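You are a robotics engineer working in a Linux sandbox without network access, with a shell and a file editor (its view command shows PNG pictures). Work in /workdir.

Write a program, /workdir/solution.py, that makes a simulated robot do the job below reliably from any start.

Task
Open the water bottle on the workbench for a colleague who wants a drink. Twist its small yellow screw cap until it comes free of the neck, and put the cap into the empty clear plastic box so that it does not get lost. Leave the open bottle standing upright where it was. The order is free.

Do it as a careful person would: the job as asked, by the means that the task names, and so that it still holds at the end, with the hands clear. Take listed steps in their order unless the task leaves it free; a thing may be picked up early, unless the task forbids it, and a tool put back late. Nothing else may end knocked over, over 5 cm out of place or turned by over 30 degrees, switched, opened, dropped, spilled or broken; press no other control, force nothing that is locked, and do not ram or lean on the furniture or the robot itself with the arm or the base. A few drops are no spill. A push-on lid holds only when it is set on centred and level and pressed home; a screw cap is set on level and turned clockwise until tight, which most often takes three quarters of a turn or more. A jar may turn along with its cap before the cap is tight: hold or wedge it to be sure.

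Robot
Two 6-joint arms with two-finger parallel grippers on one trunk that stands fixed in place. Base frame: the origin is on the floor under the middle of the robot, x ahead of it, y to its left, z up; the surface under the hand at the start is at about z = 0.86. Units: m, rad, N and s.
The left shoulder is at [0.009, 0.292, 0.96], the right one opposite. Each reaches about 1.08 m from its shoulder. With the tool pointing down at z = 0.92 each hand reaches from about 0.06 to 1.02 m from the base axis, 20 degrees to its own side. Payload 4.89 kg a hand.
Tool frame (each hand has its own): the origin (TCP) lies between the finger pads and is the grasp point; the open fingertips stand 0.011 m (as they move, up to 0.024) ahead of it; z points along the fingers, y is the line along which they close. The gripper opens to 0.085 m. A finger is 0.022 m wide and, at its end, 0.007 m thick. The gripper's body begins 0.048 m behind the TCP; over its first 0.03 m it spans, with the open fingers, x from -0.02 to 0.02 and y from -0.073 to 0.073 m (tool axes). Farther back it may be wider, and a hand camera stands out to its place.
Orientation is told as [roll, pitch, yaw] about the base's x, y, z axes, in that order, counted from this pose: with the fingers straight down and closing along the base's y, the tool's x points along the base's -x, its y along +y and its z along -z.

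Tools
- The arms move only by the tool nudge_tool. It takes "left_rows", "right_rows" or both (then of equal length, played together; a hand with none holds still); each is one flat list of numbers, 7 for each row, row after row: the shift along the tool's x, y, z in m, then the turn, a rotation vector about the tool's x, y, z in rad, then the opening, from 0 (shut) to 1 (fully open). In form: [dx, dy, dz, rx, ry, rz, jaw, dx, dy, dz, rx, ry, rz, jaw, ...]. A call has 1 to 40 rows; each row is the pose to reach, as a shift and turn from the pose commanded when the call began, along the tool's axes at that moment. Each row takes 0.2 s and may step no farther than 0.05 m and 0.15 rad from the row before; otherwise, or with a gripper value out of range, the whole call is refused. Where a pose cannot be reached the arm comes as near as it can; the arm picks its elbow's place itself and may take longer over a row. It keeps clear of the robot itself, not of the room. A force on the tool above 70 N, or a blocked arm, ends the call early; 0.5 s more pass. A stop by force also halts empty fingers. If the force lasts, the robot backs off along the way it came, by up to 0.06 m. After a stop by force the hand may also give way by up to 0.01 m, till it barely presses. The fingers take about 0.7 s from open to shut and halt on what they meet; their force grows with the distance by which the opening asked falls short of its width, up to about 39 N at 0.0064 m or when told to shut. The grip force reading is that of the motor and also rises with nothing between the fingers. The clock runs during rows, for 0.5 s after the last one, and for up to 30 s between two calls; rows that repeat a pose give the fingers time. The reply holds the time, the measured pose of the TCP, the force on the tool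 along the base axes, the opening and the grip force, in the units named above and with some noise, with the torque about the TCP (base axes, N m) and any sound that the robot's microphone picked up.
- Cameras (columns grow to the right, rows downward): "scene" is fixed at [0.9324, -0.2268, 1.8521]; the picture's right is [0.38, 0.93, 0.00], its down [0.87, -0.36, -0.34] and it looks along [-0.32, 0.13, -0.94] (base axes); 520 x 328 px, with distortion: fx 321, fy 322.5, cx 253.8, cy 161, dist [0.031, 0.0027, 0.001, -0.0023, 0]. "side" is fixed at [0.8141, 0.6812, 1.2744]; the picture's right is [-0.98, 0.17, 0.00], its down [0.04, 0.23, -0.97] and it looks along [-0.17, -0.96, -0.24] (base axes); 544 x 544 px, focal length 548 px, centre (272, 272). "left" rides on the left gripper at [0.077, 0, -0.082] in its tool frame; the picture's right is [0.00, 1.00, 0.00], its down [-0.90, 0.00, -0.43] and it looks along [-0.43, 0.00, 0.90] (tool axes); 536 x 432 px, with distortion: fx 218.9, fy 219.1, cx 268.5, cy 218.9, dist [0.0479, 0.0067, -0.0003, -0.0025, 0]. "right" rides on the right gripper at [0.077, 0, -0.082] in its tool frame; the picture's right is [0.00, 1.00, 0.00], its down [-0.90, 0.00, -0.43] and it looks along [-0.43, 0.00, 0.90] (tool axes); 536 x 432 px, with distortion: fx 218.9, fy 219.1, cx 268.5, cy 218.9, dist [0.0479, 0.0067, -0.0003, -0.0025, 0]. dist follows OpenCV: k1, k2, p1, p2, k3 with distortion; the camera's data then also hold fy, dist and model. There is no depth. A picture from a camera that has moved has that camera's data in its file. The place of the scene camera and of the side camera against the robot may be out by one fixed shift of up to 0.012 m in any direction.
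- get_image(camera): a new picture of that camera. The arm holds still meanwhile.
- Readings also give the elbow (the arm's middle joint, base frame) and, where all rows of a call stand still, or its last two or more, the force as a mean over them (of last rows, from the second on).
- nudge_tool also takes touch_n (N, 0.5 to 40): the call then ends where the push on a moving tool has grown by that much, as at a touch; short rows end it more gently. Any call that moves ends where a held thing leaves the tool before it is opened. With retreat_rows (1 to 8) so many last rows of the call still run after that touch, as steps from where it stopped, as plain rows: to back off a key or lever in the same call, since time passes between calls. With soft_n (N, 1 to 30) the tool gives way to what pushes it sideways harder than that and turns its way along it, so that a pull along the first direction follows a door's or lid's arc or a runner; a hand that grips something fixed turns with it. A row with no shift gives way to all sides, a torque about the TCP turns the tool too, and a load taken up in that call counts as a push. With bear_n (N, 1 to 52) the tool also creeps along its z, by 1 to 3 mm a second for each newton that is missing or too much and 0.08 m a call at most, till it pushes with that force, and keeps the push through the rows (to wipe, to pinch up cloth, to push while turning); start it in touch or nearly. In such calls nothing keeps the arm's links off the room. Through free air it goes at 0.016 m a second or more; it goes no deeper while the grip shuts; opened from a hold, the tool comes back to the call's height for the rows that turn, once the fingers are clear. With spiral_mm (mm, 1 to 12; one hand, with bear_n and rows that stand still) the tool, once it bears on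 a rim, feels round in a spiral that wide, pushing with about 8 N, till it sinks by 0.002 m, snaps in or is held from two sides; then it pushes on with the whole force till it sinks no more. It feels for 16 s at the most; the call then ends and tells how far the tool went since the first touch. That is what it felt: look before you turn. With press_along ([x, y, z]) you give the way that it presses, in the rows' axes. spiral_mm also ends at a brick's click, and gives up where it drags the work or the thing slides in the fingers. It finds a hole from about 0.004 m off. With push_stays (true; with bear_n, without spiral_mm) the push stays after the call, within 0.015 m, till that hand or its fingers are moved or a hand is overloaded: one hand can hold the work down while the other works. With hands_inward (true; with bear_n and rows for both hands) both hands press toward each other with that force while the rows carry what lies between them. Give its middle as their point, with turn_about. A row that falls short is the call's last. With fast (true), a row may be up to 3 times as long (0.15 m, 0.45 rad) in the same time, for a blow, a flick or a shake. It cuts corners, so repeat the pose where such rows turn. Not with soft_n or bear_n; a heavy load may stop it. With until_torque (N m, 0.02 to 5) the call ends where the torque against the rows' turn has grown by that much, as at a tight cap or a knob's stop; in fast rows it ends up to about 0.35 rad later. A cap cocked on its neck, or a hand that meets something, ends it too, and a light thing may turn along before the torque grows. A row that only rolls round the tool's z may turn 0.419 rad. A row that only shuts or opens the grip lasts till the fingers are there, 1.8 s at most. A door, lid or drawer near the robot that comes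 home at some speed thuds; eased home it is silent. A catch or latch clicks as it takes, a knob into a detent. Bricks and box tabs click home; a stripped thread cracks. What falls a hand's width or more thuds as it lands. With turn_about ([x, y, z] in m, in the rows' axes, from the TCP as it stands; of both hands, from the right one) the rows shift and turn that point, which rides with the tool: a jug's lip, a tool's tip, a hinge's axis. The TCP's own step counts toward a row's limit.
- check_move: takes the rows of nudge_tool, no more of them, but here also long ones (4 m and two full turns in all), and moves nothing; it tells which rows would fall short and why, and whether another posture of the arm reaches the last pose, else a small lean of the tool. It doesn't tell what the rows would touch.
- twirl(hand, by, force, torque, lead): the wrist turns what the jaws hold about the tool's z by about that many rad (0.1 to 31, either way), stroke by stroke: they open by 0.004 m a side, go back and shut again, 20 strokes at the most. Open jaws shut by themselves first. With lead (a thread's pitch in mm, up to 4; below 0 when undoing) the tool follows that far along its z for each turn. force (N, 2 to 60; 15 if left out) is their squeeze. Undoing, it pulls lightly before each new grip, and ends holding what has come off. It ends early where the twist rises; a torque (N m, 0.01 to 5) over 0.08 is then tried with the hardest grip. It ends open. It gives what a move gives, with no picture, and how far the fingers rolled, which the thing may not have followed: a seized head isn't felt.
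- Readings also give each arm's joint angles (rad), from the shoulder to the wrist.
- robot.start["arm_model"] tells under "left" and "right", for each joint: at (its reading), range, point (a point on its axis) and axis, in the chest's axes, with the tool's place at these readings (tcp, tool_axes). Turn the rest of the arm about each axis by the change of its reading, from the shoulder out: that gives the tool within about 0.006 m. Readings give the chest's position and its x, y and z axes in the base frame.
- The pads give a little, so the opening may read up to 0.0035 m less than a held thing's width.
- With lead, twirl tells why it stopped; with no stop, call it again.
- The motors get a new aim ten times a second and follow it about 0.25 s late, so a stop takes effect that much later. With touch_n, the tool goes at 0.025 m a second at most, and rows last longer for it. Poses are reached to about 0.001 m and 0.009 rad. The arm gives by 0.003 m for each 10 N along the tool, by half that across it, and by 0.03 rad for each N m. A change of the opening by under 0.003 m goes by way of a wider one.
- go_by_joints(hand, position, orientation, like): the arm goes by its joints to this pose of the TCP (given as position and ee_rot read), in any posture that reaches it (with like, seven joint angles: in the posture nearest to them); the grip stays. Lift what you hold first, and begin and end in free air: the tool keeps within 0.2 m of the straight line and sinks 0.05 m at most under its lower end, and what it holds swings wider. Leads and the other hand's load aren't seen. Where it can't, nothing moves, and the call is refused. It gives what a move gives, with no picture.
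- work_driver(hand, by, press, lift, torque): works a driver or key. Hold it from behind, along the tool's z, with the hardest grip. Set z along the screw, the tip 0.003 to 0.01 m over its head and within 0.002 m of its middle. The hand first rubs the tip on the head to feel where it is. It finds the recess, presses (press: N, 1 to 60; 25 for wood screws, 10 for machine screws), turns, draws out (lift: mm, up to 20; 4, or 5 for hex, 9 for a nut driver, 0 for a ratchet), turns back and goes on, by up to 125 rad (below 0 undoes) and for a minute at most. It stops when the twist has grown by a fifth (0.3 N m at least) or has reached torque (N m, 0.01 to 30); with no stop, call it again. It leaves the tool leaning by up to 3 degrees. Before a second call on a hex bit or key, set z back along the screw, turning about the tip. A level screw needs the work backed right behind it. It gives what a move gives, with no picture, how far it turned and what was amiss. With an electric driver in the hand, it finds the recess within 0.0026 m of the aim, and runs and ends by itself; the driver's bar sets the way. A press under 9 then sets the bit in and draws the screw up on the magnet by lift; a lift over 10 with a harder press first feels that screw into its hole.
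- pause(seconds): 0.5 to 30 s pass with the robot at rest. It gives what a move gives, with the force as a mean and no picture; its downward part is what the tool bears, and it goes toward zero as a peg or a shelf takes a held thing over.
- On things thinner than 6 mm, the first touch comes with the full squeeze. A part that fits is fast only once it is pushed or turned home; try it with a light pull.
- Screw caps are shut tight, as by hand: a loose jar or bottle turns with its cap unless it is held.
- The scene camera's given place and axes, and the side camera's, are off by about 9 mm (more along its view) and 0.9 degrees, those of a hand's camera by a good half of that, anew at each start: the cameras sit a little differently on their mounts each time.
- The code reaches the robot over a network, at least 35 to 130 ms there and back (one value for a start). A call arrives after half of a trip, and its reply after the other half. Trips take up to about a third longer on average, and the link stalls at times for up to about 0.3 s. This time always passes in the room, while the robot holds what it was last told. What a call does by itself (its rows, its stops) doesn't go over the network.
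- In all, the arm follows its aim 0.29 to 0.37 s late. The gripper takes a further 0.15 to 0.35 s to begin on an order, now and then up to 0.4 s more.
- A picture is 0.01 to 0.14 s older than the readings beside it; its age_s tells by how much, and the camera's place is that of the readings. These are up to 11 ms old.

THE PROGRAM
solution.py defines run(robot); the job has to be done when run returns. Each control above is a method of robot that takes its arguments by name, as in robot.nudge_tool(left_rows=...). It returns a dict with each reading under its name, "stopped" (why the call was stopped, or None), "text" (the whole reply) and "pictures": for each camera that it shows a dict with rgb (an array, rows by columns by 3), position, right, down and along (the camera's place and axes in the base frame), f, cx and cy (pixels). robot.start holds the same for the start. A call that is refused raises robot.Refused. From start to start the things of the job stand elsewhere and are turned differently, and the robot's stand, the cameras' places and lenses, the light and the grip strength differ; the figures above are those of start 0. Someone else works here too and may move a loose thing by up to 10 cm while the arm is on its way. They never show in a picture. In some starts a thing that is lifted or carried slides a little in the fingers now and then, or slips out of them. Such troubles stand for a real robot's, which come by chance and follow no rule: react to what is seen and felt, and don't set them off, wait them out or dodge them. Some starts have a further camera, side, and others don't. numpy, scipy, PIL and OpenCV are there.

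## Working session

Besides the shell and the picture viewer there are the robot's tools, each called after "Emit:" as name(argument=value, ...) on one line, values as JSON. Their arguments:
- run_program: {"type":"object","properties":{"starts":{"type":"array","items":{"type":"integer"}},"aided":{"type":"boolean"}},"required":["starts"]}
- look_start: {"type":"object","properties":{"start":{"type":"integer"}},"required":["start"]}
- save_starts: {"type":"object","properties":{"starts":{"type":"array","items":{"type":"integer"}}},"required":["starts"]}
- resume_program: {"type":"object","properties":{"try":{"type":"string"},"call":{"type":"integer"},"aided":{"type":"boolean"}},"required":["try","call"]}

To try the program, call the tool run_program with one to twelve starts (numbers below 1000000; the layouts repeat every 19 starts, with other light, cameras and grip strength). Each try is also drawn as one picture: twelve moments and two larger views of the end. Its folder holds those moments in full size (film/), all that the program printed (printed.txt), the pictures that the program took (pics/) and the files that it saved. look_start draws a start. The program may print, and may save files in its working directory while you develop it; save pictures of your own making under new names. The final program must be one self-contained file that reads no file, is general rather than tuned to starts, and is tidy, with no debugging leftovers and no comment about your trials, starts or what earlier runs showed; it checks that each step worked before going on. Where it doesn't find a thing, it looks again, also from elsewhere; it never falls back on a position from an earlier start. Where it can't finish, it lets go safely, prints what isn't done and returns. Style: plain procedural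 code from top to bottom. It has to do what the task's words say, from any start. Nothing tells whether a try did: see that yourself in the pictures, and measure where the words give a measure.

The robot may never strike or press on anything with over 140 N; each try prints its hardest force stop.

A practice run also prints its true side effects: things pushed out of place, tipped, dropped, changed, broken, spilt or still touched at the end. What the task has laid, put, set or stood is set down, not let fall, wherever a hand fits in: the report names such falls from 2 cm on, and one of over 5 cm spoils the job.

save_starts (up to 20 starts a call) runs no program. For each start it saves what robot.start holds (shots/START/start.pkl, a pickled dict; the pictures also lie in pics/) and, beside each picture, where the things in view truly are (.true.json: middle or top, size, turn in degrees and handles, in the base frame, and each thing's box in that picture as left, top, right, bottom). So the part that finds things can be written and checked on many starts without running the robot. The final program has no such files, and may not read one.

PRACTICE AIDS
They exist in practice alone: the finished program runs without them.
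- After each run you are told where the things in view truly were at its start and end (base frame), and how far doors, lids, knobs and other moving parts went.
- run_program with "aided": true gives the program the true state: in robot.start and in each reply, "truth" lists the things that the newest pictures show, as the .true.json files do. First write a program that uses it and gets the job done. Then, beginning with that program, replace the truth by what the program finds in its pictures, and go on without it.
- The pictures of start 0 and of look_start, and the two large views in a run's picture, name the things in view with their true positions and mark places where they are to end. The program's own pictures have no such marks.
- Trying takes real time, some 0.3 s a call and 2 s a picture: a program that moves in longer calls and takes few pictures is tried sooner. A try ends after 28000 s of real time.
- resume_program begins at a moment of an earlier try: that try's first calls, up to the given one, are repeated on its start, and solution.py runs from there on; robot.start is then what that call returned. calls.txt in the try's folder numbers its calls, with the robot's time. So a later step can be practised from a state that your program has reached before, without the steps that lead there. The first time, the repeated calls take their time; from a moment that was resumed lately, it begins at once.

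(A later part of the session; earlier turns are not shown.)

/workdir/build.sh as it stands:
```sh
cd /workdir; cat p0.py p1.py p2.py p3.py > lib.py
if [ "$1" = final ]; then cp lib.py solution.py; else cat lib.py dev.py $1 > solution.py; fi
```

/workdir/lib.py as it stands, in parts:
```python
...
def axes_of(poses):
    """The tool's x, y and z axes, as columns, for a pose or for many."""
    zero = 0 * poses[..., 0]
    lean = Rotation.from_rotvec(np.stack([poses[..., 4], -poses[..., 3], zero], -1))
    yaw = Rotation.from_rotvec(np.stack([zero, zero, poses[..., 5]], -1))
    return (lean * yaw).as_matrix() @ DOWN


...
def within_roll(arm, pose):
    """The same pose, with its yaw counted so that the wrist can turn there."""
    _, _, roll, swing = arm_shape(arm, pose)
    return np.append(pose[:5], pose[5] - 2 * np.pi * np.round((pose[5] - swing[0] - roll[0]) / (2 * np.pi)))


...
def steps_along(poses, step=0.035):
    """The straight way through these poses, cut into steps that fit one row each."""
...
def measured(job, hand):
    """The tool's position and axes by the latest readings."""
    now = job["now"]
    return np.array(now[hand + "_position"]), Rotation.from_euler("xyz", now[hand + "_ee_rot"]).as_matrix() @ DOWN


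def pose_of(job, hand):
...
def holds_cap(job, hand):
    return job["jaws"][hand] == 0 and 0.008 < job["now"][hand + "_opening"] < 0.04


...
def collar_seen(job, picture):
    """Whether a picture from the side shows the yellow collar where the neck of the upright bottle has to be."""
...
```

Emit:
run_program(starts=[200,201,202,203,204,205,206,207,208,209,210,211])

```text
start 200: the program ran to its end; ended at 121 s after 53 calls; force stops 0; side effects: none; picture: runs/020_start200/film.png
truly, at the start (base frame, m): water bottle middle [0.644, 0.044, 0.966], turned 147.0 degrees; lid middle [0.644, 0.044, 1.07], turned 147.0 degrees; plastic box middle [0.917, -0.151, 0.893], turned 38.0 degrees
truly, at the end (base frame, m): water bottle middle [0.644, 0.044, 0.966], turned 147.0 degrees; lid middle [0.921, -0.152, 0.87], turned -43.0 degrees; plastic box middle [0.917, -0.151, 0.893], turned 38.0 degrees
Done: the bottle stands open and its cap lies in the box.

start 201: the program ran to its end; ended at 118 s after 53 calls; force stops 0; side effects: none; picture: runs/020_start201/film.png
truly, at the start (base frame, m): water bottle middle [0.566, -0.123, 0.966], turned -98.0 degrees; lid middle [0.566, -0.123, 1.07], turned -98.0 degrees; plastic box middle [0.805, -0.185, 0.893], turned 53.0 degrees
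truly, at the end (base frame, m): water bottle middle [0.566, -0.123, 0.966], turned -99.0 degrees; lid middle [0.806, -0.185, 0.87], turned 82.0 degrees; plastic box middle [0.805, -0.185, 0.893], turned 53.0 degrees
truly, parts that move: spray trigger turns from 0 (shut) to 17 (open) degrees: -0 at the start, -0 to -0 on the way, -0 at the end
Done: the bottle stands open and its cap lies in the box.

start 202: the program ran to its end; ended at 117 s after 51 calls; force stops 0; side effects: none; picture: runs/020_start202/film.png
truly, at the start (base frame, m): water bottle middle [0.578, -0.072, 0.966], turned -153.0 degrees; lid middle [0.578, -0.072, 1.07], turned -153.0 degrees; plastic box middle [0.68, 0.082, 0.893], turned 76.0 degrees
truly, at the end (base frame, m): water bottle middle [0.579, -0.072, 0.966], turned -153.0 degrees; lid middle [0.675, 0.08, 0.87], turned -20.0 degrees; plastic box middle [0.68, 0.082, 0.893], turned 76.0 degrees
truly, parts that move: spray trigger turns from 0 (shut) to 17 (open) degrees: -0 at the start, -0 to -0 on the way, -0 at the end; kitchen scale tare button slides from 0 (shut) to 2 (open) mm: -0 at the start, -0 to -0 on the way, -0 at the end
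Done: the bottle stands open and its cap lies in the box.

start 203: the program ran to its end; ended at 117 s after 55 calls; force stops 0; side effects: none; picture: runs/020_start203/film.png
truly, at the start (base frame, m): water bottle middle [0.579, -0.16, 0.966], turned -42.0 degrees; lid middle [0.579, -0.16, 1.07], turned -42.0 degrees; plastic box middle [0.746, -0.162, 0.893], turned -86.0 degrees
truly, at the end (base frame, m): water bottle middle [0.579, -0.16, 0.966], turned -42.0 degrees; lid middle [0.745, -0.166, 0.87], turned -169.0 degrees; plastic box middle [0.746, -0.162, 0.893], turned -86.0 degrees
truly, parts that move: spray trigger turns from 0 (shut) to 17 (open) degrees: -0 at the start, -0 to -0 on the way, -0 at the end
Done: the bottle stands open and its cap lies in the box.

start 204: the program ran to its end; ended at 115 s after 50 calls; force stops 0; side effects: none; picture: runs/020_start204/film.png
truly, at the start (base frame, m): water bottle middle [0.54, -0.124, 0.966], turned 98.0 degrees; lid middle [0.54, -0.124, 1.07], turned 98.0 degrees; plastic box middle [0.702, -0.114, 0.893], turned -50.0 degrees
truly, at the end (base frame, m): water bottle middle [0.541, -0.125, 0.966], turned 97.0 degrees; lid middle [0.7, -0.114, 0.87], turned -70.0 degrees; plastic box middle [0.702, -0.114, 0.893], turned -51.0 degrees
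truly, parts that move: spray trigger turns from 0 (shut) to 17 (open) degrees: -0 at the start, -0 to -0 on the way, -0 at the end
Done: the bottle stands open and its cap lies in the box.

start 205: the program ran to its end; ended at 128 s after 57 calls; force stops 0; side effects: none; picture: runs/020_start205/film.png
truly, at the start (base frame, m): water bottle middle [0.547, -0.081, 0.966], turned 19.0 degrees; lid middle [0.547, -0.081, 1.07], turned 19.0 degrees; plastic box middle [0.887, -0.04, 0.893], turned -124.0 degrees
truly, at the end (base frame, m): water bottle middle [0.547, -0.082, 0.966], turned 18.0 degrees; lid middle [0.878, -0.057, 0.87], turned -127.0 degrees; plastic box middle [0.887, -0.04, 0.893], turned -124.0 degrees
truly, parts that move: spray trigger turns from 0 (shut) to 17 (open) degrees: -0 at the start, -0 to -0 on the way, -0 at the end
Done: the bottle stands open and its cap lies in the box.

start 206: the program ran to its end; ended at 121 s after 54 calls; force stops 0; side effects: none; picture: runs/020_start206/film.png
truly, at the start (base frame, m): water bottle middle [0.509, -0.164, 0.966], turned -74.0 degrees; lid middle [0.509, -0.164, 1.07], turned -74.0 degrees; plastic box middle [0.509, 0.243, 0.893], turned 45.0 degrees
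truly, at the end (base frame, m): water bottle middle [0.509, -0.164, 0.966], turned -75.0 degrees; lid middle [0.508, 0.242, 0.87], turned 148.0 degrees; plastic box middle [0.509, 0.243, 0.893], turned 45.0 degrees
truly, parts that move: spray trigger turns from 0 (shut) to 17 (open) degrees: -0 at the start, -0 to -0 on the way, -0 at the end; kitchen scale tare button slides from 0 (shut) to 2 (open) mm: -0 at the start, -0 to -0 on the way, -0 at the end
Done: the bottle stands open and its cap lies in the box.

start 207: the program ran to its end; ended at 174 s after 76 calls; force stops 0; side effects: none; picture: runs/020_start207/film.png
truly, at the start (base frame, m): water bottle middle [0.736, -0.122, 0.966], turned -114.0 degrees; lid middle [0.736, -0.122, 1.07], turned -114.0 degrees; plastic box middle [0.969, -0.004, 0.893], turned -91.0 degrees
truly, at the end (base frame, m): water bottle middle [0.736, -0.123, 0.966], turned -114.0 degrees; lid middle [0.97, -0.024, 0.87], turned 76.0 degrees; plastic box middle [0.969, -0.004, 0.893], turned -92.0 degrees
truly, parts that move: spray trigger turns from 0 (shut) to 17 (open) degrees: -0 at the start, -0 to -0 on the way, -0 at the end; kitchen scale tare button slides from 0 (shut) to 2 (open) mm: -0 at the start, -0 to -0 on the way, -0 at the end
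Done: the bottle stands open and its cap lies in the box.

start 208: the program ran to its end; ended at 143 s after 66 calls; force stops 0; side effects: none; picture: runs/020_start208/film.png
truly, at the start (base frame, m): water bottle middle [0.508, 0.195, 0.966], turned -4.0 degrees; lid middle [0.508, 0.195, 1.07], turned -4.0 degrees; plastic box middle [0.987, 0.091, 0.893], turned -176.0 degrees
truly, at the end (base frame, m): water bottle middle [0.509, 0.195, 0.966], turned -5.0 degrees; lid middle [0.995, 0.089, 0.87], turned 19.0 degrees; plastic box middle [0.987, 0.091, 0.893], turned -176.0 degrees
truly, parts that move: kitchen scale tare button slides from 0 (shut) to 2 (open) mm: -0 at the start, -0 to -0 on the way, -0 at the end; spray trigger turns from 0 (shut) to 17 (open) degrees: -0 at the start, -0 to -0 on the way, -0 at the end
Done: the bottle stands open and its cap lies in the box.

start 209: the program ran to its end; ended at 162 s after 69 calls; force stops 0; side effects: none; picture: runs/020_start209/film.png
truly, at the start (base frame, m): water bottle middle [0.841, -0.179, 0.966], turned -13.0 degrees; lid middle [0.841, -0.179, 1.07], turned -14.0 degrees; plastic box middle [0.913, -0.017, 0.893], turned -30.0 degrees
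truly, at the end (base frame, m): water bottle middle [0.841, -0.18, 0.966], turned -14.0 degrees; lid middle [0.91, -0.02, 0.87], turned -32.0 degrees; plastic box middle [0.913, -0.017, 0.893], turned -30.0 degrees
truly, parts that move: spray trigger turns from 0 (shut) to 17 (open) degrees: -0 at the start, -0 to -0 on the way, -0 at the end
Done: the bottle stands open and its cap lies in the box.

start 210: the program ran to its end; ended at 117 s after 53 calls; force stops 0; side effects: none; picture: runs/020_start210/film.png
truly, at the start (base frame, m): water bottle middle [0.687, -0.011, 0.966], turned 158.0 degrees; lid middle [0.687, -0.011, 1.07], turned 158.0 degrees; plastic box middle [0.922, 0.058, 0.893], turned 87.0 degrees
truly, at the end (base frame, m): water bottle middle [0.688, -0.012, 0.966], turned 158.0 degrees; lid middle [0.941, 0.055, 0.87], turned 113.0 degrees; plastic box middle [0.922, 0.058, 0.893], turned 87.0 degrees
truly, parts that move: spray trigger turns from 0 (shut) to 17 (open) degrees: -0 at the start, -0 to -0 on the way, -0 at the end
Done: the bottle stands open and its cap lies in the box.

start 211: the program ran to its end; ended at 112 s after 54 calls; force stops 0; side effects: none; picture: runs/020_start211/film.png
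truly, at the start (base frame, m): water bottle middle [0.545, -0.199, 0.966], turned -113.0 degrees; lid middle [0.545, -0.199, 1.07], turned -113.0 degrees; plastic box middle [0.534, 0.053, 0.893], turned 6.0 degrees
truly, at the end (base frame, m): water bottle middle [0.545, -0.2, 0.966], turned -113.0 degrees; lid middle [0.533, 0.055, 0.87], turned 84.0 degrees; plastic box middle [0.534, 0.053, 0.893], turned 6.0 degrees
truly, parts that move: kitchen scale tare button slides from 0 (shut) to 2 (open) mm: -0 at the start, -0 to -0 on the way, -0 at the end
Done: the bottle stands open and its cap lies in the box.
```

Emit:
run_program(starts=[212,213,214,215,216,217,218,219,220,221,222,223])

```text
start 212: the program ran to its end; ended at 144 s after 66 calls; force stops 0; side effects: none; picture: runs/021_start212/film.png
truly, at the start (base frame, m): water bottle middle [0.297, 0.002, 0.966], turned -91.0 degrees; lid middle [0.297, 0.002, 1.07], turned -91.0 degrees; plastic box middle [0.913, 0.097, 0.893], turned -53.0 degrees
truly, at the end (base frame, m): water bottle middle [0.296, 0.002, 0.966], turned -92.0 degrees; lid middle [0.892, 0.109, 0.87], turned -26.0 degrees; plastic box middle [0.913, 0.097, 0.893], turned -53.0 degrees
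truly, parts that move: spray trigger turns from 0 (shut) to 17 (open) degrees: -0 at the start, -0 to -0 on the way, -0 at the end
Done: the bottle stands open and its cap lies in the box.

start 213: the program ran to its end; ended at 123 s after 56 calls; force stops 0; side effects: none; picture: runs/021_start213/film.png
truly, at the start (base frame, m): water bottle middle [0.515, -0.083, 0.966], turned 60.0 degrees; lid middle [0.515, -0.083, 1.07], turned 60.0 degrees; plastic box middle [0.866, -0.088, 0.893], turned -111.0 degrees
truly, at the end (base frame, m): water bottle middle [0.515, -0.085, 0.966], turned 60.0 degrees; lid middle [0.865, -0.089, 0.87], turned -115.0 degrees; plastic box middle [0.866, -0.088, 0.893], turned -111.0 degrees
truly, parts that move: spray trigger turns from 0 (shut) to 17 (open) degrees: -0 at the start, -0 to -0 on the way, -0 at the end
Done: the bottle stands open and its cap lies in the box.

start 214: the program ran to its end; ended at 120 s after 53 calls; force stops 0; side effects: none; picture: runs/021_start214/film.png
truly, at the start (base frame, m): water bottle middle [0.598, -0.128, 0.966], turned 22.0 degrees; lid middle [0.598, -0.128, 1.07], turned 22.0 degrees; plastic box middle [0.935, 0.03, 0.893], turned -81.0 degrees
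truly, at the end (base frame, m): water bottle middle [0.598, -0.127, 0.966], turned 24.0 degrees; lid middle [0.939, 0.027, 0.87], turned 3.0 degrees; plastic box middle [0.935, 0.03, 0.893], turned -81.0 degrees
truly, parts that move: spray trigger turns from 0 (shut) to 17 (open) degrees: -0 at the start, -0 to -0 on the way, -0 at the end; kitchen scale tare button slides from 0 (shut) to 2 (open) mm: -0 at the start, -0 to -0 on the way, -0 at the end
Done: the bottle stands open and its cap lies in the box.

start 215: the program ran to its end; ended at 118 s after 55 calls; force stops 0; side effects: none; picture: runs/021_start215/film.png
truly, at the start (base frame, m): water bottle middle [0.516, -0.065, 0.966], turned 104.0 degrees; lid middle [0.516, -0.065, 1.07], turned 104.0 degrees; plastic box middle [0.728, -0.147, 0.893], turned 78.0 degrees
truly, at the end (base frame, m): water bottle middle [0.516, -0.066, 0.966], turned 103.0 degrees; lid middle [0.728, -0.148, 0.87], turned -49.0 degrees; plastic box middle [0.728, -0.147, 0.893], turned 78.0 degrees
truly, parts that move: spray trigger turns from 0 (shut) to 17 (open) degrees: -0 at the start, -0 to -0 on the way, -0 at the end
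Done: the bottle stands open and its cap lies in the box.

start 216: the program ran to its end; ended at 118 s after 51 calls; force stops 0; side effects: none; picture: runs/021_start216/film.png
truly, at the start (base frame, m): water bottle middle [0.594, 0.02, 0.966], turned 121.0 degrees; lid middle [0.594, 0.02, 1.07], turned 121.0 degrees; plastic box middle [0.919, -0.173, 0.893], turned -63.0 degrees
truly, at the end (base frame, m): water bottle middle [0.594, 0.019, 0.966], turned 121.0 degrees; lid middle [0.914, -0.171, 0.87], turned -132.0 degrees; plastic box middle [0.919, -0.173, 0.893], turned -63.0 degrees
truly, parts that move: spray trigger turns from 0 (shut) to 17 (open) degrees: -0 at the start, -0 to -0 on the way, -0 at the end
Done: the bottle stands open and its cap lies in the box.

start 217: the program ran to its end; ended at 127 s after 54 calls; force stops 0; side effects: none; picture: runs/021_start217/film.png
truly, at the start (base frame, m): water bottle middle [0.474, -0.148, 0.966], turned -29.0 degrees; lid middle [0.474, -0.148, 1.07], turned -29.0 degrees; plastic box middle [0.858, -0.13, 0.893], turned 52.0 degrees
truly, at the end (base frame, m): water bottle middle [0.474, -0.149, 0.966], turned -29.0 degrees; lid middle [0.855, -0.131, 0.87], turned 150.0 degrees; plastic box middle [0.858, -0.13, 0.893], turned 52.0 degrees
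truly, parts that move: spray trigger turns from 0 (shut) to 17 (open) degrees: -0 at the start, -0 to -0 on the way, -0 at the end
Done: the bottle stands open and its cap lies in the box.

start 218: the program ran to its end; ended at 116 s after 54 calls; force stops 0; side effects: none; picture: runs/021_start218/film.png
truly, at the start (base frame, m): water bottle middle [0.518, 0.186, 0.966], turned 38.0 degrees; lid middle [0.518, 0.186, 1.07], turned 38.0 degrees; plastic box middle [0.611, -0.056, 0.893], turned -55.0 degrees; kitchen scale tare button middle [0.657, 0.408, 0.879], slid to -0.0 (shut 0.0, open 0.002)
truly, at the end (base frame, m): water bottle middle [0.518, 0.186, 0.966], turned 38.0 degrees; lid middle [0.61, -0.056, 0.87], turned -156.0 degrees; plastic box middle [0.611, -0.056, 0.893], turned -55.0 degrees
truly, parts that move: kitchen scale tare button slides from 0 (shut) to 2 (open) mm: -0 at the start, -0 to -0 on the way, -0 at the end; spray trigger turns from 0 (shut) to 17 (open) degrees: -0 at the start, -0 to -0 on the way, -0 at the end
Done: the bottle stands open and its cap lies in the box.

start 219: the program ran to its end; ended at 120 s after 54 calls; force stops 0; side effects: none; picture: runs/021_start219/film.png
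truly, at the start (base frame, m): water bottle middle [0.644, 0.044, 0.966], turned 147.0 degrees; lid middle [0.644, 0.044, 1.07], turned 147.0 degrees; plastic box middle [0.917, -0.151, 0.893], turned 38.0 degrees
truly, at the end (base frame, m): water bottle middle [0.644, 0.044, 0.966], turned 147.0 degrees; lid middle [0.9, -0.165, 0.87], turned -28.0 degrees; plastic box middle [0.917, -0.151, 0.893], turned 39.0 degrees
Done: the bottle stands open and its cap lies in the box.

start 220: the program ran to its end; ended at 117 s after 51 calls; force stops 0; side effects: none; picture: runs/021_start220/film.png
truly, at the start (base frame, m): water bottle middle [0.566, -0.123, 0.966], turned -98.0 degrees; lid middle [0.566, -0.123, 1.07], turned -98.0 degrees; plastic box middle [0.805, -0.185, 0.893], turned 53.0 degrees
truly, at the end (base frame, m): water bottle middle [0.566, -0.124, 0.966], turned -99.0 degrees; lid middle [0.8, -0.186, 0.87], turned 81.0 degrees; plastic box middle [0.805, -0.185, 0.893], turned 53.0 degrees
truly, parts that move: spray trigger turns from 0 (shut) to 17 (open) degrees: -0 at the start, -0 to -0 on the way, -0 at the end
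Done: the bottle stands open and its cap lies in the box.

start 221: the program ran to its end; ended at 119 s after 54 calls; force stops 0; side effects: none; picture: runs/021_start221/film.png
truly, at the start (base frame, m): water bottle middle [0.578, -0.072, 0.966], turned -153.0 degrees; lid middle [0.578, -0.072, 1.07], turned -153.0 degrees; plastic box middle [0.68, 0.082, 0.893], turned 76.0 degrees
truly, at the end (base frame, m): water bottle middle [0.578, -0.073, 0.966], turned -153.0 degrees; lid middle [0.684, 0.099, 0.87], turned 74.0 degrees; plastic box middle [0.68, 0.082, 0.893], turned 76.0 degrees
truly, parts that move: spray trigger turns from 0 (shut) to 17 (open) degrees: -0 at the start, -0 to -0 on the way, -0 at the end; kitchen scale tare button slides from 0 (shut) to 2 (open) mm: -0 at the start, -0 to -0 on the way, -0 at the end
Done: the bottle stands open and its cap lies in the box.

start 222: the program ran to its end; ended at 119 s after 54 calls; force stops 0; side effects: none; picture: runs/021_start222/film.png
truly, at the start (base frame, m): water bottle middle [0.579, -0.16, 0.966], turned -42.0 degrees; lid middle [0.579, -0.16, 1.07], turned -42.0 degrees; plastic box middle [0.746, -0.162, 0.893], turned -86.0 degrees
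truly, at the end (base frame, m): water bottle middle [0.579, -0.16, 0.966], turned -42.0 degrees; lid middle [0.746, -0.163, 0.87], turned -170.0 degrees; plastic box middle [0.746, -0.162, 0.893], turned -86.0 degrees
truly, parts that move: spray trigger turns from 0 (shut) to 17 (open) degrees: -0 at the start, -0 to -0 on the way, -0 at the end
Done: the bottle stands open and its cap lies in the box.

start 223: the program ran to its end; ended at 122 s after 55 calls; force stops 0; side effects: none; picture: runs/021_start223/film.png
truly, at the start (base frame, m): water bottle middle [0.54, -0.124, 0.966], turned 98.0 degrees; lid middle [0.54, -0.124, 1.07], turned 98.0 degrees; plastic box middle [0.702, -0.114, 0.893], turned -50.0 degrees
truly, at the end (base frame, m): water bottle middle [0.54, -0.124, 0.966], turned 98.0 degrees; lid middle [0.7, -0.112, 0.87], turned -120.0 degrees; plastic box middle [0.702, -0.114, 0.893], turned -50.0 degrees
truly, parts that move: spray trigger turns from 0 (shut) to 17 (open) degrees: -0 at the start, -0 to -0 on the way, -0 at the end
Done: the bottle stands open and its cap lies in the box.
```

```bash
cd /workdir && python3 - <<'EOF'
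import glob,re,ast
for d in sorted(glob.glob('runs/02[01]_*')):
    L=open(d+'/log.txt').read().split('\n')
    F=0
    for l in L:
        m=re.search(r' F (\[[^\]]*\])',l)
        if m: F=max(F,sum(x*x for x in ast.literal_eval(m.group(1)))**.5)
    heard=[re.search(r"heard: [^']*",l).group(0) for l in L if 'heard' in l]
    left=sum('left the tool' in l and l.startswith('   !') for l in L)
    c=lambda s:sum(l.startswith('> '+s) for l in L)
    tw=[re.search(r"rolled: [^']*",l).group(0) for l in L if '! twirl' in l]
    print(d, 'Fmax %.1f'%F, heard, 'slips',left, 'hold',c('take_hold'),'gauge',sum(' gauge_cap' in l for l in L),'aside',c('lay_aside'),'pick',c('pick_up'),'put',c('put_in_box'),'findbox',c('find_box'),tw)
EOF
python3 - <<'EOF'
import sys; sys.path.insert(0,'/workdir')
import glob,re,cv2,numpy as np,lib,util
for d in sorted(glob.glob('/workdir/runs/02[01]_*')):
    p=util.pic(d+'/pics/000_scene.png')
    im=cv2.imread(sorted(glob.glob(d+'/film/11_*'))[0])[:,:,::-1]
    b=[l for l in open(d+'/log.txt') if 'gauge_cap' in l][-1]
    b=np.array([float(x) for x in re.search(r'bottle \[([^\]]*)\]',b).group(1).split()])
    print(d[-12:], im.shape==p['rgb'].shape, lib.collar_seen({'bottle':b},{**p,'rgb':im}) if im.shape==p['rgb'].shape else None, end=' | ')
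EOF
```

```text
runs/020_start200 Fmax 3.5 [] slips 0 hold 1 gauge 1 aside 0 pick 0 put 1 findbox 1 ['rolled: -5.76']
runs/020_start201 Fmax 2.7 [] slips 0 hold 1 gauge 1 aside 0 pick 0 put 1 findbox 1 ['rolled: -5.76']
runs/020_start202 Fmax 1.7 [] slips 0 hold 1 gauge 1 aside 0 pick 0 put 1 findbox 1 ['rolled: -5.76']
runs/020_start203 Fmax 3.7 [] slips 0 hold 1 gauge 1 aside 0 pick 0 put 1 findbox 1 ['rolled: -5.76']
runs/020_start204 Fmax 1.8 [] slips 0 hold 1 gauge 1 aside 0 pick 0 put 1 findbox 1 ['rolled: -5.76']
runs/020_start205 Fmax 1.6 [] slips 0 hold 1 gauge 1 aside 0 pick 0 put 1 findbox 1 ['rolled: -5.76']
runs/020_start206 Fmax 1.6 [] slips 0 hold 1 gauge 1 aside 0 pick 0 put 1 findbox 1 ['rolled: -5.76']
runs/020_start207 Fmax 2.2 [] slips 0 hold 1 gauge 1 aside 1 pick 1 put 1 findbox 1 ['rolled: -5.76']
runs/020_start208 Fmax 1.8 [] slips 0 hold 1 gauge 1 aside 0 pick 0 put 1 findbox 1 ['rolled: -5.76']
runs/020_start209 Fmax 3.6 [] slips 0 hold 1 gauge 1 aside 1 pick 1 put 1 findbox 1 ['rolled: -5.76']
runs/020_start210 Fmax 3.5 [] slips 0 hold 1 gauge 1 aside 0 pick 0 put 1 findbox 1 ['rolled: -5.76']
runs/020_start211 Fmax 1.9 [] slips 0 hold 1 gauge 1 aside 0 pick 0 put 1 findbox 1 ['rolled: -5.76']
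runs/021_start212 Fmax 3.0 ['heard: thud'] slips 1 hold 1 gauge 1 aside 0 pick 1 put 2 findbox 1 ['rolled: -5.76']
runs/021_start213 Fmax 3.5 [] slips 0 hold 1 gauge 1 aside 0 pick 0 put 1 findbox 1 ['rolled: -5.76']
runs/021_start214 Fmax 3.6 [] slips 0 hold 1 gauge 1 aside 0 pick 0 put 1 findbox 1 ['rolled: -5.76']
runs/021_start215 Fmax 3.1 [] slips 0 hold 1 gauge 1 aside 0 pick 0 put 1 findbox 1 ['rolled: -5.76']
runs/021_start216 Fmax 1.9 [] slips 0 hold 1 gauge 1 aside 0 pick 0 put 1 findbox 1 ['rolled: -5.76']
runs/021_start217 Fmax 4.0 [] slips 0 hold 1 gauge 1 aside 0 pick 0 put 1 findbox 1 ['rolled: -5.76']
runs/021_start218 Fmax 5.1 [] slips 0 hold 1 gauge 1 aside 0 pick 0 put 1 findbox 1 ['rolled: -5.76']
runs/021_start219 Fmax 3.4 [] slips 0 hold 1 gauge 1 aside 0 pick 0 put 1 findbox 1 ['rolled: -5.76']
runs/021_start220 Fmax 1.6 [] slips 0 hold 1 gauge 1 aside 0 pick 0 put 1 findbox 1 ['rolled: -5.76']
runs/021_start221 Fmax 2.3 [] slips 0 hold 1 gauge 1 aside 0 pick 0 put 1 findbox 1 ['rolled: -5.76']
runs/021_start222 Fmax 2.8 [] slips 0 hold 1 gauge 1 aside 0 pick 0 put 1 findbox 1 ['rolled: -5.76']
runs/021_start223 Fmax 2.7 [] slips 0 hold 1 gauge 1 aside 0 pick 0 put 1 findbox 1 ['rolled: -5.76']
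020_start200 False None | 020_start201 False None | 020_start202 False None | 020_start203 False None | 020_start204 False None | 020_start205 False None | 020_start206 False None | 020_start207 False None | 020_start208 False None | 020_start209 False None | 020_start210 False None | 020_start211 False None | 021_start212 False None | 021_start213 False None | 021_start214 False None | 021_start215 False None | 021_start216 False None | 021_start217 False None | 021_start218 False None | 021_start219 False None | 021_start220 False None | 021_start221 False None | 021_start222 False None | 021_start223 False None | 
```

```bash
cd /workdir && cat > inj_carry.py <<'EOF'

# ---- DEV fault injection: the cap leaves the fingers somewhere along the carry
_rng = np.random.default_rng()
_share = _rng.uniform(0.1, 0.85)
print("INJECT share", _share)
_done, _on = [], []
_pib, _mv = put_in_box, move
def put_in_box(job, hand):
    _on.append(1)
    return _pib(job, hand)
def move(job, hand, goals, step=0.035, **guards):
    if _on and not _done and holds_cap(job, hand):
        _done.append(1)
        poses = [pose_of(job, hand)] + [within_roll(job["arms"][hand], goal) for goal in goals]
        way = steps_along(poses, step)[:40]
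        k = int(_share * len(way)); part = way[:k + 4]
        position, axes = measured(job, hand)
        jaw = np.where(np.arange(len(part)) >= k, 0.55, 0)
        rows = np.column_stack([(part[:, :3] - position) @ axes, Rotation.from_matrix(axes.T @ axes_of(part)).as_rotvec(), jaw])
        job["robot"].nudge_tool(**{hand + "_rows": rows.ravel().tolist()})
        job["now"] = job["robot"].nudge_tool(**{hand + "_rows": [0, 0, 0, 0, 0, 0, 0]})
        print("INJECTED drop", file=_LOG, flush=True)
        return "slip"
    return _mv(job, hand, goals, step, **guards)
EOF
sh build.sh inj_carry.py
```

```text
(no output)
```

Emit:
run_program(starts=[0,1,2,3,4,5,6,7,8,9,10,11])

```text
start 0: the program ran to its end; ended at 190 s after 81 calls; force stops 0; side effects: none; picture: runs/022_start0/film.png
truly, at the start (base frame, m): water bottle middle [0.841, -0.179, 0.966], turned -14.0 degrees; lid middle [0.841, -0.179, 1.07], turned -14.0 degrees; plastic box middle [0.913, -0.017, 0.893], turned -30.0 degrees
truly, at the end (base frame, m): water bottle middle [0.841, -0.179, 0.966], turned -13.0 degrees; lid middle [0.914, -0.019, 0.87], turned -15.0 degrees; plastic box middle [0.913, -0.017, 0.893], turned -30.0 degrees
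truly, parts that move: spray trigger turns from 0 (shut) to 17 (open) degrees: -0 at the start, -0 to -0 on the way, -0 at the end; kitchen scale tare button slides from 0 (shut) to 2 (open) mm: -0 at the start, -0 to -0 on the way, -0 at the end
INJECT share 0.14293298542441665
Done: the bottle stands open and its cap lies in the box.

start 1: the program ran to its end; ended at 116 s after 52 calls; force stops 0; side effects: none; picture: runs/022_start1/film.png
truly, at the start (base frame, m): water bottle middle [0.687, -0.011, 0.966], turned 158.0 degrees; lid middle [0.687, -0.011, 1.07], turned 158.0 degrees; plastic box middle [0.922, 0.058, 0.893], turned 87.0 degrees
truly, at the end (base frame, m): water bottle middle [0.687, -0.011, 0.966], turned 158.0 degrees; lid middle [0.837, 0.036, 0.932], turned -12.0 degrees; plastic box middle [0.922, 0.058, 0.893], turned 87.0 degrees
truly, parts that move: spray trigger turns from 0 (shut) to 17 (open) degrees: -0 at the start, -0 to -0 on the way, -0 at the end
INJECT share 0.5529717613177395
Done: the bottle stands open and its cap lies in the box.

start 2: the program ran to its end; ended at 112 s after 59 calls; force stops 0; side effects: none; picture: runs/022_start2/film.png
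truly, at the start (base frame, m): water bottle middle [0.545, -0.199, 0.966], turned -113.0 degrees; lid middle [0.545, -0.199, 1.07], turned -113.0 degrees; plastic box middle [0.534, 0.053, 0.893], turned 6.0 degrees
truly, at the end (base frame, m): water bottle middle [0.546, -0.198, 0.966], turned -112.0 degrees; lid middle [0.528, -0.03, 0.932], turned 136.0 degrees; plastic box middle [0.534, 0.053, 0.893], turned 6.0 degrees
INJECT share 0.5645797952256356
Done: the bottle stands open and its cap lies in the box.

start 3: the program ran to its end; ended at 149 s after 65 calls; force stops 0; side effects: none; picture: runs/022_start3/film.png
truly, at the start (base frame, m): water bottle middle [0.297, 0.002, 0.966], turned -91.0 degrees; lid middle [0.297, 0.002, 1.07], turned -91.0 degrees; plastic box middle [0.913, 0.097, 0.893], turned -53.0 degrees; notepad middle [0.6, 0.48, 0.864], turned -87.0 degrees
truly, at the end (base frame, m): water bottle middle [0.298, 0.003, 0.966], turned -93.0 degrees; lid middle [0.897, 0.114, 0.87], turned -145.0 degrees; plastic box middle [0.913, 0.097, 0.893], turned -53.0 degrees
truly, parts that move: spray trigger turns from 0 (shut) to 17 (open) degrees: -0 at the start, -0 to -0 on the way, -0 at the end
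INJECT share 0.5948491918909911
Done: the bottle stands open and its cap lies in the box.

start 4: the program ran to its end; ended at 141 s after 67 calls; force stops 0; side effects: none; picture: runs/022_start4/film.png
truly, at the start (base frame, m): water bottle middle [0.515, -0.083, 0.966], turned 60.0 degrees; lid middle [0.515, -0.083, 1.07], turned 60.0 degrees; plastic box middle [0.866, -0.088, 0.893], turned -111.0 degrees
truly, at the end (base frame, m): water bottle middle [0.515, -0.083, 0.966], turned 60.0 degrees; lid middle [0.859, -0.16, 0.87], turned -21.0 degrees; plastic box middle [0.859, -0.161, 0.893], turned -111.0 degrees
truly, parts that move: spray trigger turns from 0 (shut) to 17 (open) degrees: -0 at the start, -0 to -0 on the way, -0 at the end
INJECT share 0.5388481705487147
Done: the bottle stands open and its cap lies in the box.

start 5: the program ran to its end; ended at 153 s after 71 calls; force stops 0; side effects: none; picture: runs/022_start5/film.png
truly, at the start (base frame, m): water bottle middle [0.598, -0.128, 0.966], turned 23.0 degrees; lid middle [0.598, -0.128, 1.07], turned 22.0 degrees; plastic box middle [0.935, 0.03, 0.893], turned -81.0 degrees
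truly, at the end (base frame, m): water bottle middle [0.598, -0.127, 0.966], turned 23.0 degrees; lid middle [0.961, 0.011, 0.87], turned 128.0 degrees; plastic box middle [0.935, 0.03, 0.893], turned -81.0 degrees
truly, parts that move: spray trigger turns from 0 (shut) to 17 (open) degrees: -0 at the start, -0 to -0 on the way, -0 at the end; kitchen scale tare button slides from 0 (shut) to 2 (open) mm: -0 at the start, -0 to -0 on the way, -0 at the end
INJECT share 0.28617647766411114
Done: the bottle stands open and its cap lies in the box.

start 6: the program ran to its end; ended at 151 s after 68 calls; force stops 0; side effects: none; picture: runs/022_start6/film.png
truly, at the start (base frame, m): water bottle middle [0.516, -0.065, 0.966], turned 104.0 degrees; lid middle [0.516, -0.065, 1.07], turned 104.0 degrees; plastic box middle [0.728, -0.147, 0.893], turned 78.0 degrees
truly, at the end (base frame, m): water bottle middle [0.516, -0.066, 0.966], turned 104.0 degrees; lid middle [0.722, -0.136, 0.87], turned 41.0 degrees; plastic box middle [0.728, -0.147, 0.893], turned 78.0 degrees
INJECT share 0.1330941929327671
Done: the bottle stands open and its cap lies in the box.

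start 7: the program ran to its end; ended at 149 s after 67 calls; force stops 0; side effects: none; picture: runs/022_start7/film.png
truly, at the start (base frame, m): water bottle middle [0.594, 0.02, 0.966], turned 121.0 degrees; lid middle [0.594, 0.02, 1.07], turned 121.0 degrees; plastic box middle [0.919, -0.173, 0.893], turned -63.0 degrees
truly, at the end (base frame, m): water bottle middle [0.594, 0.02, 0.966], turned 121.0 degrees; lid middle [0.93, -0.185, 0.87], turned 53.0 degrees; plastic box middle [0.919, -0.173, 0.893], turned -63.0 degrees
truly, parts that move: spray trigger turns from 0 (shut) to 17 (open) degrees: -0 at the start, -0 to -0 on the way, -0 at the end
INJECT share 0.14544306506678373
Done: the bottle stands open and its cap lies in the box.

start 8: the program ran to its end; ended at 147 s after 68 calls; force stops 0; side effects: none; picture: runs/022_start8/film.png
truly, at the start (base frame, m): water bottle middle [0.474, -0.148, 0.966], turned -29.0 degrees; lid middle [0.474, -0.148, 1.07], turned -29.0 degrees; plastic box middle [0.858, -0.13, 0.893], turned 52.0 degrees
truly, at the end (base frame, m): water bottle middle [0.474, -0.149, 0.966], turned -29.0 degrees; lid middle [0.86, -0.129, 0.87], turned -117.0 degrees; plastic box middle [0.858, -0.13, 0.893], turned 52.0 degrees
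truly, parts that move: spray trigger turns from 0 (shut) to 17 (open) degrees: -0 at the start, -0 to -0 on the way, -0 at the end
INJECT share 0.4054179488876718
Done: the bottle stands open and its cap lies in the box.

start 9: the program ran to its end; ended at 146 s after 71 calls; force stops 0; side effects: none; picture: runs/022_start9/film.png
truly, at the start (base frame, m): water bottle middle [0.518, 0.186, 0.966], turned 38.0 degrees; lid middle [0.518, 0.186, 1.07], turned 38.0 degrees; plastic box middle [0.611, -0.056, 0.893], turned -55.0 degrees; kitchen scale tare button middle [0.657, 0.408, 0.879], slid to -0.0 (shut 0.0, open 0.002)
truly, at the end (base frame, m): water bottle middle [0.519, 0.185, 0.966], turned 38.0 degrees; lid middle [0.61, -0.058, 0.87], turned -60.0 degrees; plastic box middle [0.611, -0.056, 0.893], turned -55.0 degrees
truly, parts that move: kitchen scale tare button slides from 0 (shut) to 2 (open) mm: -0 at the start, -0 to -0 on the way, -0 at the end
INJECT share 0.5600891005997994
Done: the bottle stands open and its cap lies in the box.

start 10: the program ran to its end; ended at 163 s after 78 calls; force stops 0; side effects: none; picture: runs/022_start10/film.png
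truly, at the start (base frame, m): water bottle middle [0.644, 0.044, 0.966], turned 147.0 degrees; lid middle [0.644, 0.044, 1.07], turned 147.0 degrees; plastic box middle [0.917, -0.151, 0.893], turned 38.0 degrees
truly, at the end (base frame, m): water bottle middle [0.645, 0.044, 0.966], turned 147.0 degrees; lid middle [0.945, -0.099, 0.87], turned 62.0 degrees; plastic box middle [0.943, -0.104, 0.893], turned 38.0 degrees
truly, parts that move: kitchen scale tare button slides from 0 (shut) to 2 (open) mm: -0 at the start, -0 to -0 on the way, -0 at the end
INJECT share 0.3639395976720545
Done: the bottle stands open and its cap lies in the box.

start 11: the program ran to its end; ended at 142 s after 66 calls; force stops 0; side effects: none; picture: runs/022_start11/film.png
truly, at the start (base frame, m): water bottle middle [0.566, -0.123, 0.966], turned -98.0 degrees; lid middle [0.566, -0.123, 1.07], turned -98.0 degrees; plastic box middle [0.805, -0.185, 0.893], turned 53.0 degrees
truly, at the end (base frame, m): water bottle middle [0.566, -0.123, 0.966], turned -99.0 degrees; lid middle [0.804, -0.186, 0.87], turned 118.0 degrees; plastic box middle [0.804, -0.187, 0.893], turned 53.0 degrees
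truly, parts that move: spray trigger turns from 0 (shut) to 17 (open) degrees: -0 at the start, -0 to -0 on the way, -0 at the end
INJECT share 0.8278428577755087
Done: the bottle stands open and its cap lies in the box.
```

Emit:
run_program(starts=[12,13,14,15,16,17,18,20,24,26,29,32])

```text
start 12: the program ran to its end; ended at 138 s after 65 calls; force stops 0; side effects: none; picture: runs/023_start12/film.png
truly, at the start (base frame, m): water bottle middle [0.578, -0.072, 0.966], turned -153.0 degrees; lid middle [0.578, -0.072, 1.07], turned -153.0 degrees; plastic box middle [0.68, 0.082, 0.893], turned 76.0 degrees
truly, at the end (base frame, m): water bottle middle [0.578, -0.072, 0.966], turned -153.0 degrees; lid middle [0.683, 0.096, 0.87], turned -92.0 degrees; plastic box middle [0.68, 0.082, 0.893], turned 76.0 degrees
truly, parts that move: spray trigger turns from 0 (shut) to 17 (open) degrees: -0 at the start, -0 to -0 on the way, -0 at the end; kitchen scale tare button slides from 0 (shut) to 2 (open) mm: -0 at the start, -0 to -0 on the way, -0 at the end
INJECT share 0.6237574993725813
Done: the bottle stands open and its cap lies in the box.

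start 13: the program ran to its end; ended at 276 s after 142 calls; force stops 0; side effects: water/cap was dropped, not set down; picture: runs/023_start13/film.png
truly, at the start (base frame, m): water bottle middle [0.579, -0.16, 0.966], turned -42.0 degrees; lid middle [0.579, -0.16, 1.07], turned -42.0 degrees; plastic box middle [0.746, -0.162, 0.893], turned -86.0 degrees
truly, at the end (base frame, m): water bottle middle [0.579, -0.16, 0.966], turned -42.0 degrees; lid middle [0.634, -0.157, 0.866], turned -75.0 degrees; plastic box middle [0.746, -0.162, 0.893], turned -86.0 degrees
truly, parts that move: spray trigger turns from 0 (shut) to 17 (open) degrees: -0 at the start, -0 to -0 on the way, -0 at the end
INJECT share 0.14394095030796808
The cap is not seen on the bench; it may have fallen back onto the neck.
Not done: the cap is off but not in the box (the bottle was not found).

start 14: the program ran to its end; ended at 117 s after 54 calls; force stops 0; side effects: none; picture: runs/023_start14/film.png
truly, at the start (base frame, m): water bottle middle [0.54, -0.124, 0.966], turned 98.0 degrees; lid middle [0.54, -0.124, 1.07], turned 98.0 degrees; plastic box middle [0.702, -0.114, 0.893], turned -51.0 degrees
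truly, at the end (base frame, m): water bottle middle [0.54, -0.125, 0.966], turned 98.0 degrees; lid middle [0.644, -0.126, 0.87], turned -26.0 degrees; plastic box middle [0.702, -0.114, 0.893], turned -51.0 degrees
truly, parts that move: spray trigger turns from 0 (shut) to 17 (open) degrees: -0 at the start, -0 to -0 on the way, -0 at the end
INJECT share 0.4504487783730644
Done: the bottle stands open and its cap lies in the box.

start 15: the program ran to its end; ended at 125 s after 58 calls; force stops 0; side effects: none; picture: runs/023_start15/film.png
truly, at the start (base frame, m): water bottle middle [0.547, -0.081, 0.966], turned 19.0 degrees; lid middle [0.547, -0.081, 1.07], turned 19.0 degrees; plastic box middle [0.887, -0.04, 0.893], turned -124.0 degrees
truly, at the end (base frame, m): water bottle middle [0.547, -0.081, 0.966], turned 18.0 degrees; lid middle [0.857, 0.019, 0.87], turned -92.0 degrees; plastic box middle [0.887, -0.04, 0.893], turned -124.0 degrees
truly, parts that move: spray trigger turns from 0 (shut) to 17 (open) degrees: -0 at the start, -0 to -0 on the way, -0 at the end
INJECT share 0.714492154519352
Done: the bottle stands open and its cap lies in the box.

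start 16: the program ran to its end; ended at 164 s after 85 calls; force stops 0; side effects: none; picture: runs/023_start16/film.png
truly, at the start (base frame, m): water bottle middle [0.509, -0.164, 0.966], turned -74.0 degrees; lid middle [0.509, -0.164, 1.07], turned -74.0 degrees; plastic box middle [0.509, 0.243, 0.893], turned 45.0 degrees
truly, at the end (base frame, m): water bottle middle [0.509, -0.165, 0.966], turned -74.0 degrees; lid middle [0.51, 0.24, 0.87], turned 89.0 degrees; plastic box middle [0.509, 0.243, 0.893], turned 45.0 degrees
truly, parts that move: spray trigger turns from 0 (shut) to 17 (open) degrees: -0 at the start, -0 to -0 on the way, -0 at the end; kitchen scale tare button slides from 0 (shut) to 2 (open) mm: -0 at the start, -0 to -0 on the way, -0 at the end; third drawer cabinet drawer slides from 0 (shut) to 395 (open) mm: 0 at the start, 0 to 0 on the way, 0 at the end
INJECT share 0.7065809227812849
Done: the bottle stands open and its cap lies in the box.

start 17: the program ran to its end; ended at 172 s after 73 calls; force stops 0; side effects: none; picture: runs/023_start17/film.png
truly, at the start (base frame, m): water bottle middle [0.736, -0.122, 0.966], turned -114.0 degrees; lid middle [0.736, -0.122, 1.07], turned -114.0 degrees; plastic box middle [0.969, -0.004, 0.893], turned -91.0 degrees
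truly, at the end (base frame, m): water bottle middle [0.736, -0.122, 0.966], turned -114.0 degrees; lid middle [0.945, -0.01, 0.87], turned 167.0 degrees; plastic box middle [0.969, -0.004, 0.893], turned -91.0 degrees
truly, parts that move: spray trigger turns from 0 (shut) to 17 (open) degrees: -0 at the start, -0 to -0 on the way, -0 at the end; kitchen scale tare button slides from 0 (shut) to 2 (open) mm: -0 at the start, -0 to -0 on the way, -0 at the end
INJECT share 0.7430512543215672
Done: the bottle stands open and its cap lies in the box.

start 18: the program ran to its end; ended at 157 s after 70 calls; force stops 0; side effects: none; picture: runs/023_start18/film.png
truly, at the start (base frame, m): water bottle middle [0.508, 0.195, 0.966], turned -4.0 degrees; lid middle [0.508, 0.195, 1.07], turned -4.0 degrees; plastic box middle [0.987, 0.091, 0.893], turned -176.0 degrees
truly, at the end (base frame, m): water bottle middle [0.508, 0.196, 0.966], turned -3.0 degrees; lid middle [0.989, 0.088, 0.87], turned 55.0 degrees; plastic box middle [0.987, 0.091, 0.893], turned -176.0 degrees
truly, parts that move: kitchen scale tare button slides from 0 (shut) to 2 (open) mm: -0 at the start, -0 to -0 on the way, -0 at the end; spray trigger turns from 0 (shut) to 17 (open) degrees: -0 at the start, -0 to -0 on the way, -0 at the end
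INJECT share 0.38866914905295236
Done: the bottle stands open and its cap lies in the box.

start 20: the program ran to its end; ended at 115 s after 54 calls; force stops 0; side effects: none; picture: runs/023_start20/film.png
truly, at the start (base frame, m): water bottle middle [0.687, -0.011, 0.966], turned 158.0 degrees; lid middle [0.687, -0.011, 1.07], turned 158.0 degrees; plastic box middle [0.922, 0.058, 0.893], turned 87.0 degrees
truly, at the end (base frame, m): water bottle middle [0.688, -0.011, 0.966], turned 159.0 degrees; lid middle [0.881, 0.041, 0.87], turned -161.0 degrees; plastic box middle [0.922, 0.058, 0.893], turned 87.0 degrees
truly, parts that move: spray trigger turns from 0 (shut) to 17 (open) degrees: -0 at the start, -0 to -0 on the way, -0 at the end
INJECT share 0.6184275379656624
Done: the bottle stands open and its cap lies in the box.

start 24: the program ran to its end; ended at 148 s after 68 calls; force stops 0; side effects: none; picture: runs/023_start24/film.png
truly, at the start (base frame, m): water bottle middle [0.598, -0.128, 0.966], turned 23.0 degrees; lid middle [0.598, -0.128, 1.07], turned 22.0 degrees; plastic box middle [0.935, 0.03, 0.893], turned -81.0 degrees
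truly, at the end (base frame, m): water bottle middle [0.598, -0.126, 0.966], turned 24.0 degrees; lid middle [0.964, 0.035, 0.87], turned 83.0 degrees; plastic box middle [0.934, 0.029, 0.893], turned -81.0 degrees
truly, parts that move: spray trigger turns from 0 (shut) to 17 (open) degrees: -0 at the start, -0 to -0 on the way, -0 at the end; kitchen scale tare button slides from 0 (shut) to 2 (open) mm: -0 at the start, -0 to -0 on the way, -0 at the end
INJECT share 0.1987099869727086
Done: the bottle stands open and its cap lies in the box.

start 26: the program ran to its end; ended at 146 s after 66 calls; force stops 0; side effects: none; picture: runs/023_start26/film.png
truly, at the start (base frame, m): water bottle middle [0.594, 0.02, 0.966], turned 121.0 degrees; lid middle [0.594, 0.02, 1.07], turned 121.0 degrees; plastic box middle [0.919, -0.173, 0.893], turned -63.0 degrees
truly, at the end (base frame, m): water bottle middle [0.594, 0.019, 0.966], turned 121.0 degrees; lid middle [0.918, -0.176, 0.87], turned 36.0 degrees; plastic box middle [0.919, -0.173, 0.893], turned -63.0 degrees
truly, parts that move: spray trigger turns from 0 (shut) to 17 (open) degrees: -0 at the start, -0 to -0 on the way, -0 at the end
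INJECT share 0.4547761511275805
Done: the bottle stands open and its cap lies in the box.

start 29: the program ran to its end; ended at 141 s after 68 calls; force stops 0; side effects: none; picture: runs/023_start29/film.png
truly, at the start (base frame, m): water bottle middle [0.644, 0.044, 0.966], turned 147.0 degrees; lid middle [0.644, 0.044, 1.07], turned 147.0 degrees; plastic box middle [0.917, -0.151, 0.893], turned 38.0 degrees; kitchen scale tare button middle [0.757, 0.458, 0.879], slid to -0.0 (shut 0.0, open 0.002)
truly, at the end (base frame, m): water bottle middle [0.644, 0.043, 0.966], turned 147.0 degrees; lid middle [0.899, -0.164, 0.87], turned 114.0 degrees; plastic box middle [0.917, -0.151, 0.893], turned 38.0 degrees
truly, parts that move: kitchen scale tare button slides from 0 (shut) to 2 (open) mm: -0 at the start, -0 to -0 on the way, -0 at the end
INJECT share 0.20055923060084793
Done: the bottle stands open and its cap lies in the box.

start 32: the program ran to its end; ended at 266 s after 139 calls; force stops 0; side effects: water/cap was dropped, not set down; picture: runs/023_start32/film.png
truly, at the start (base frame, m): water bottle middle [0.579, -0.16, 0.966], turned -42.0 degrees; lid middle [0.579, -0.16, 1.07], turned -42.0 degrees; plastic box middle [0.746, -0.162, 0.893], turned -86.0 degrees
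truly, at the end (base frame, m): water bottle middle [0.579, -0.16, 0.966], turned -42.0 degrees; lid middle [0.638, -0.159, 0.866], turned -82.0 degrees; plastic box middle [0.746, -0.162, 0.893], turned -86.0 degrees
truly, parts that move: spray trigger turns from 0 (shut) to 17 (open) degrees: -0 at the start, -0 to -0 on the way, -0 at the end
INJECT share 0.15741220566733002
The cap is not seen on the bench; it may have fallen back onto the neck.
Not done: the cap is off but not in the box (the bottle was not found).
```

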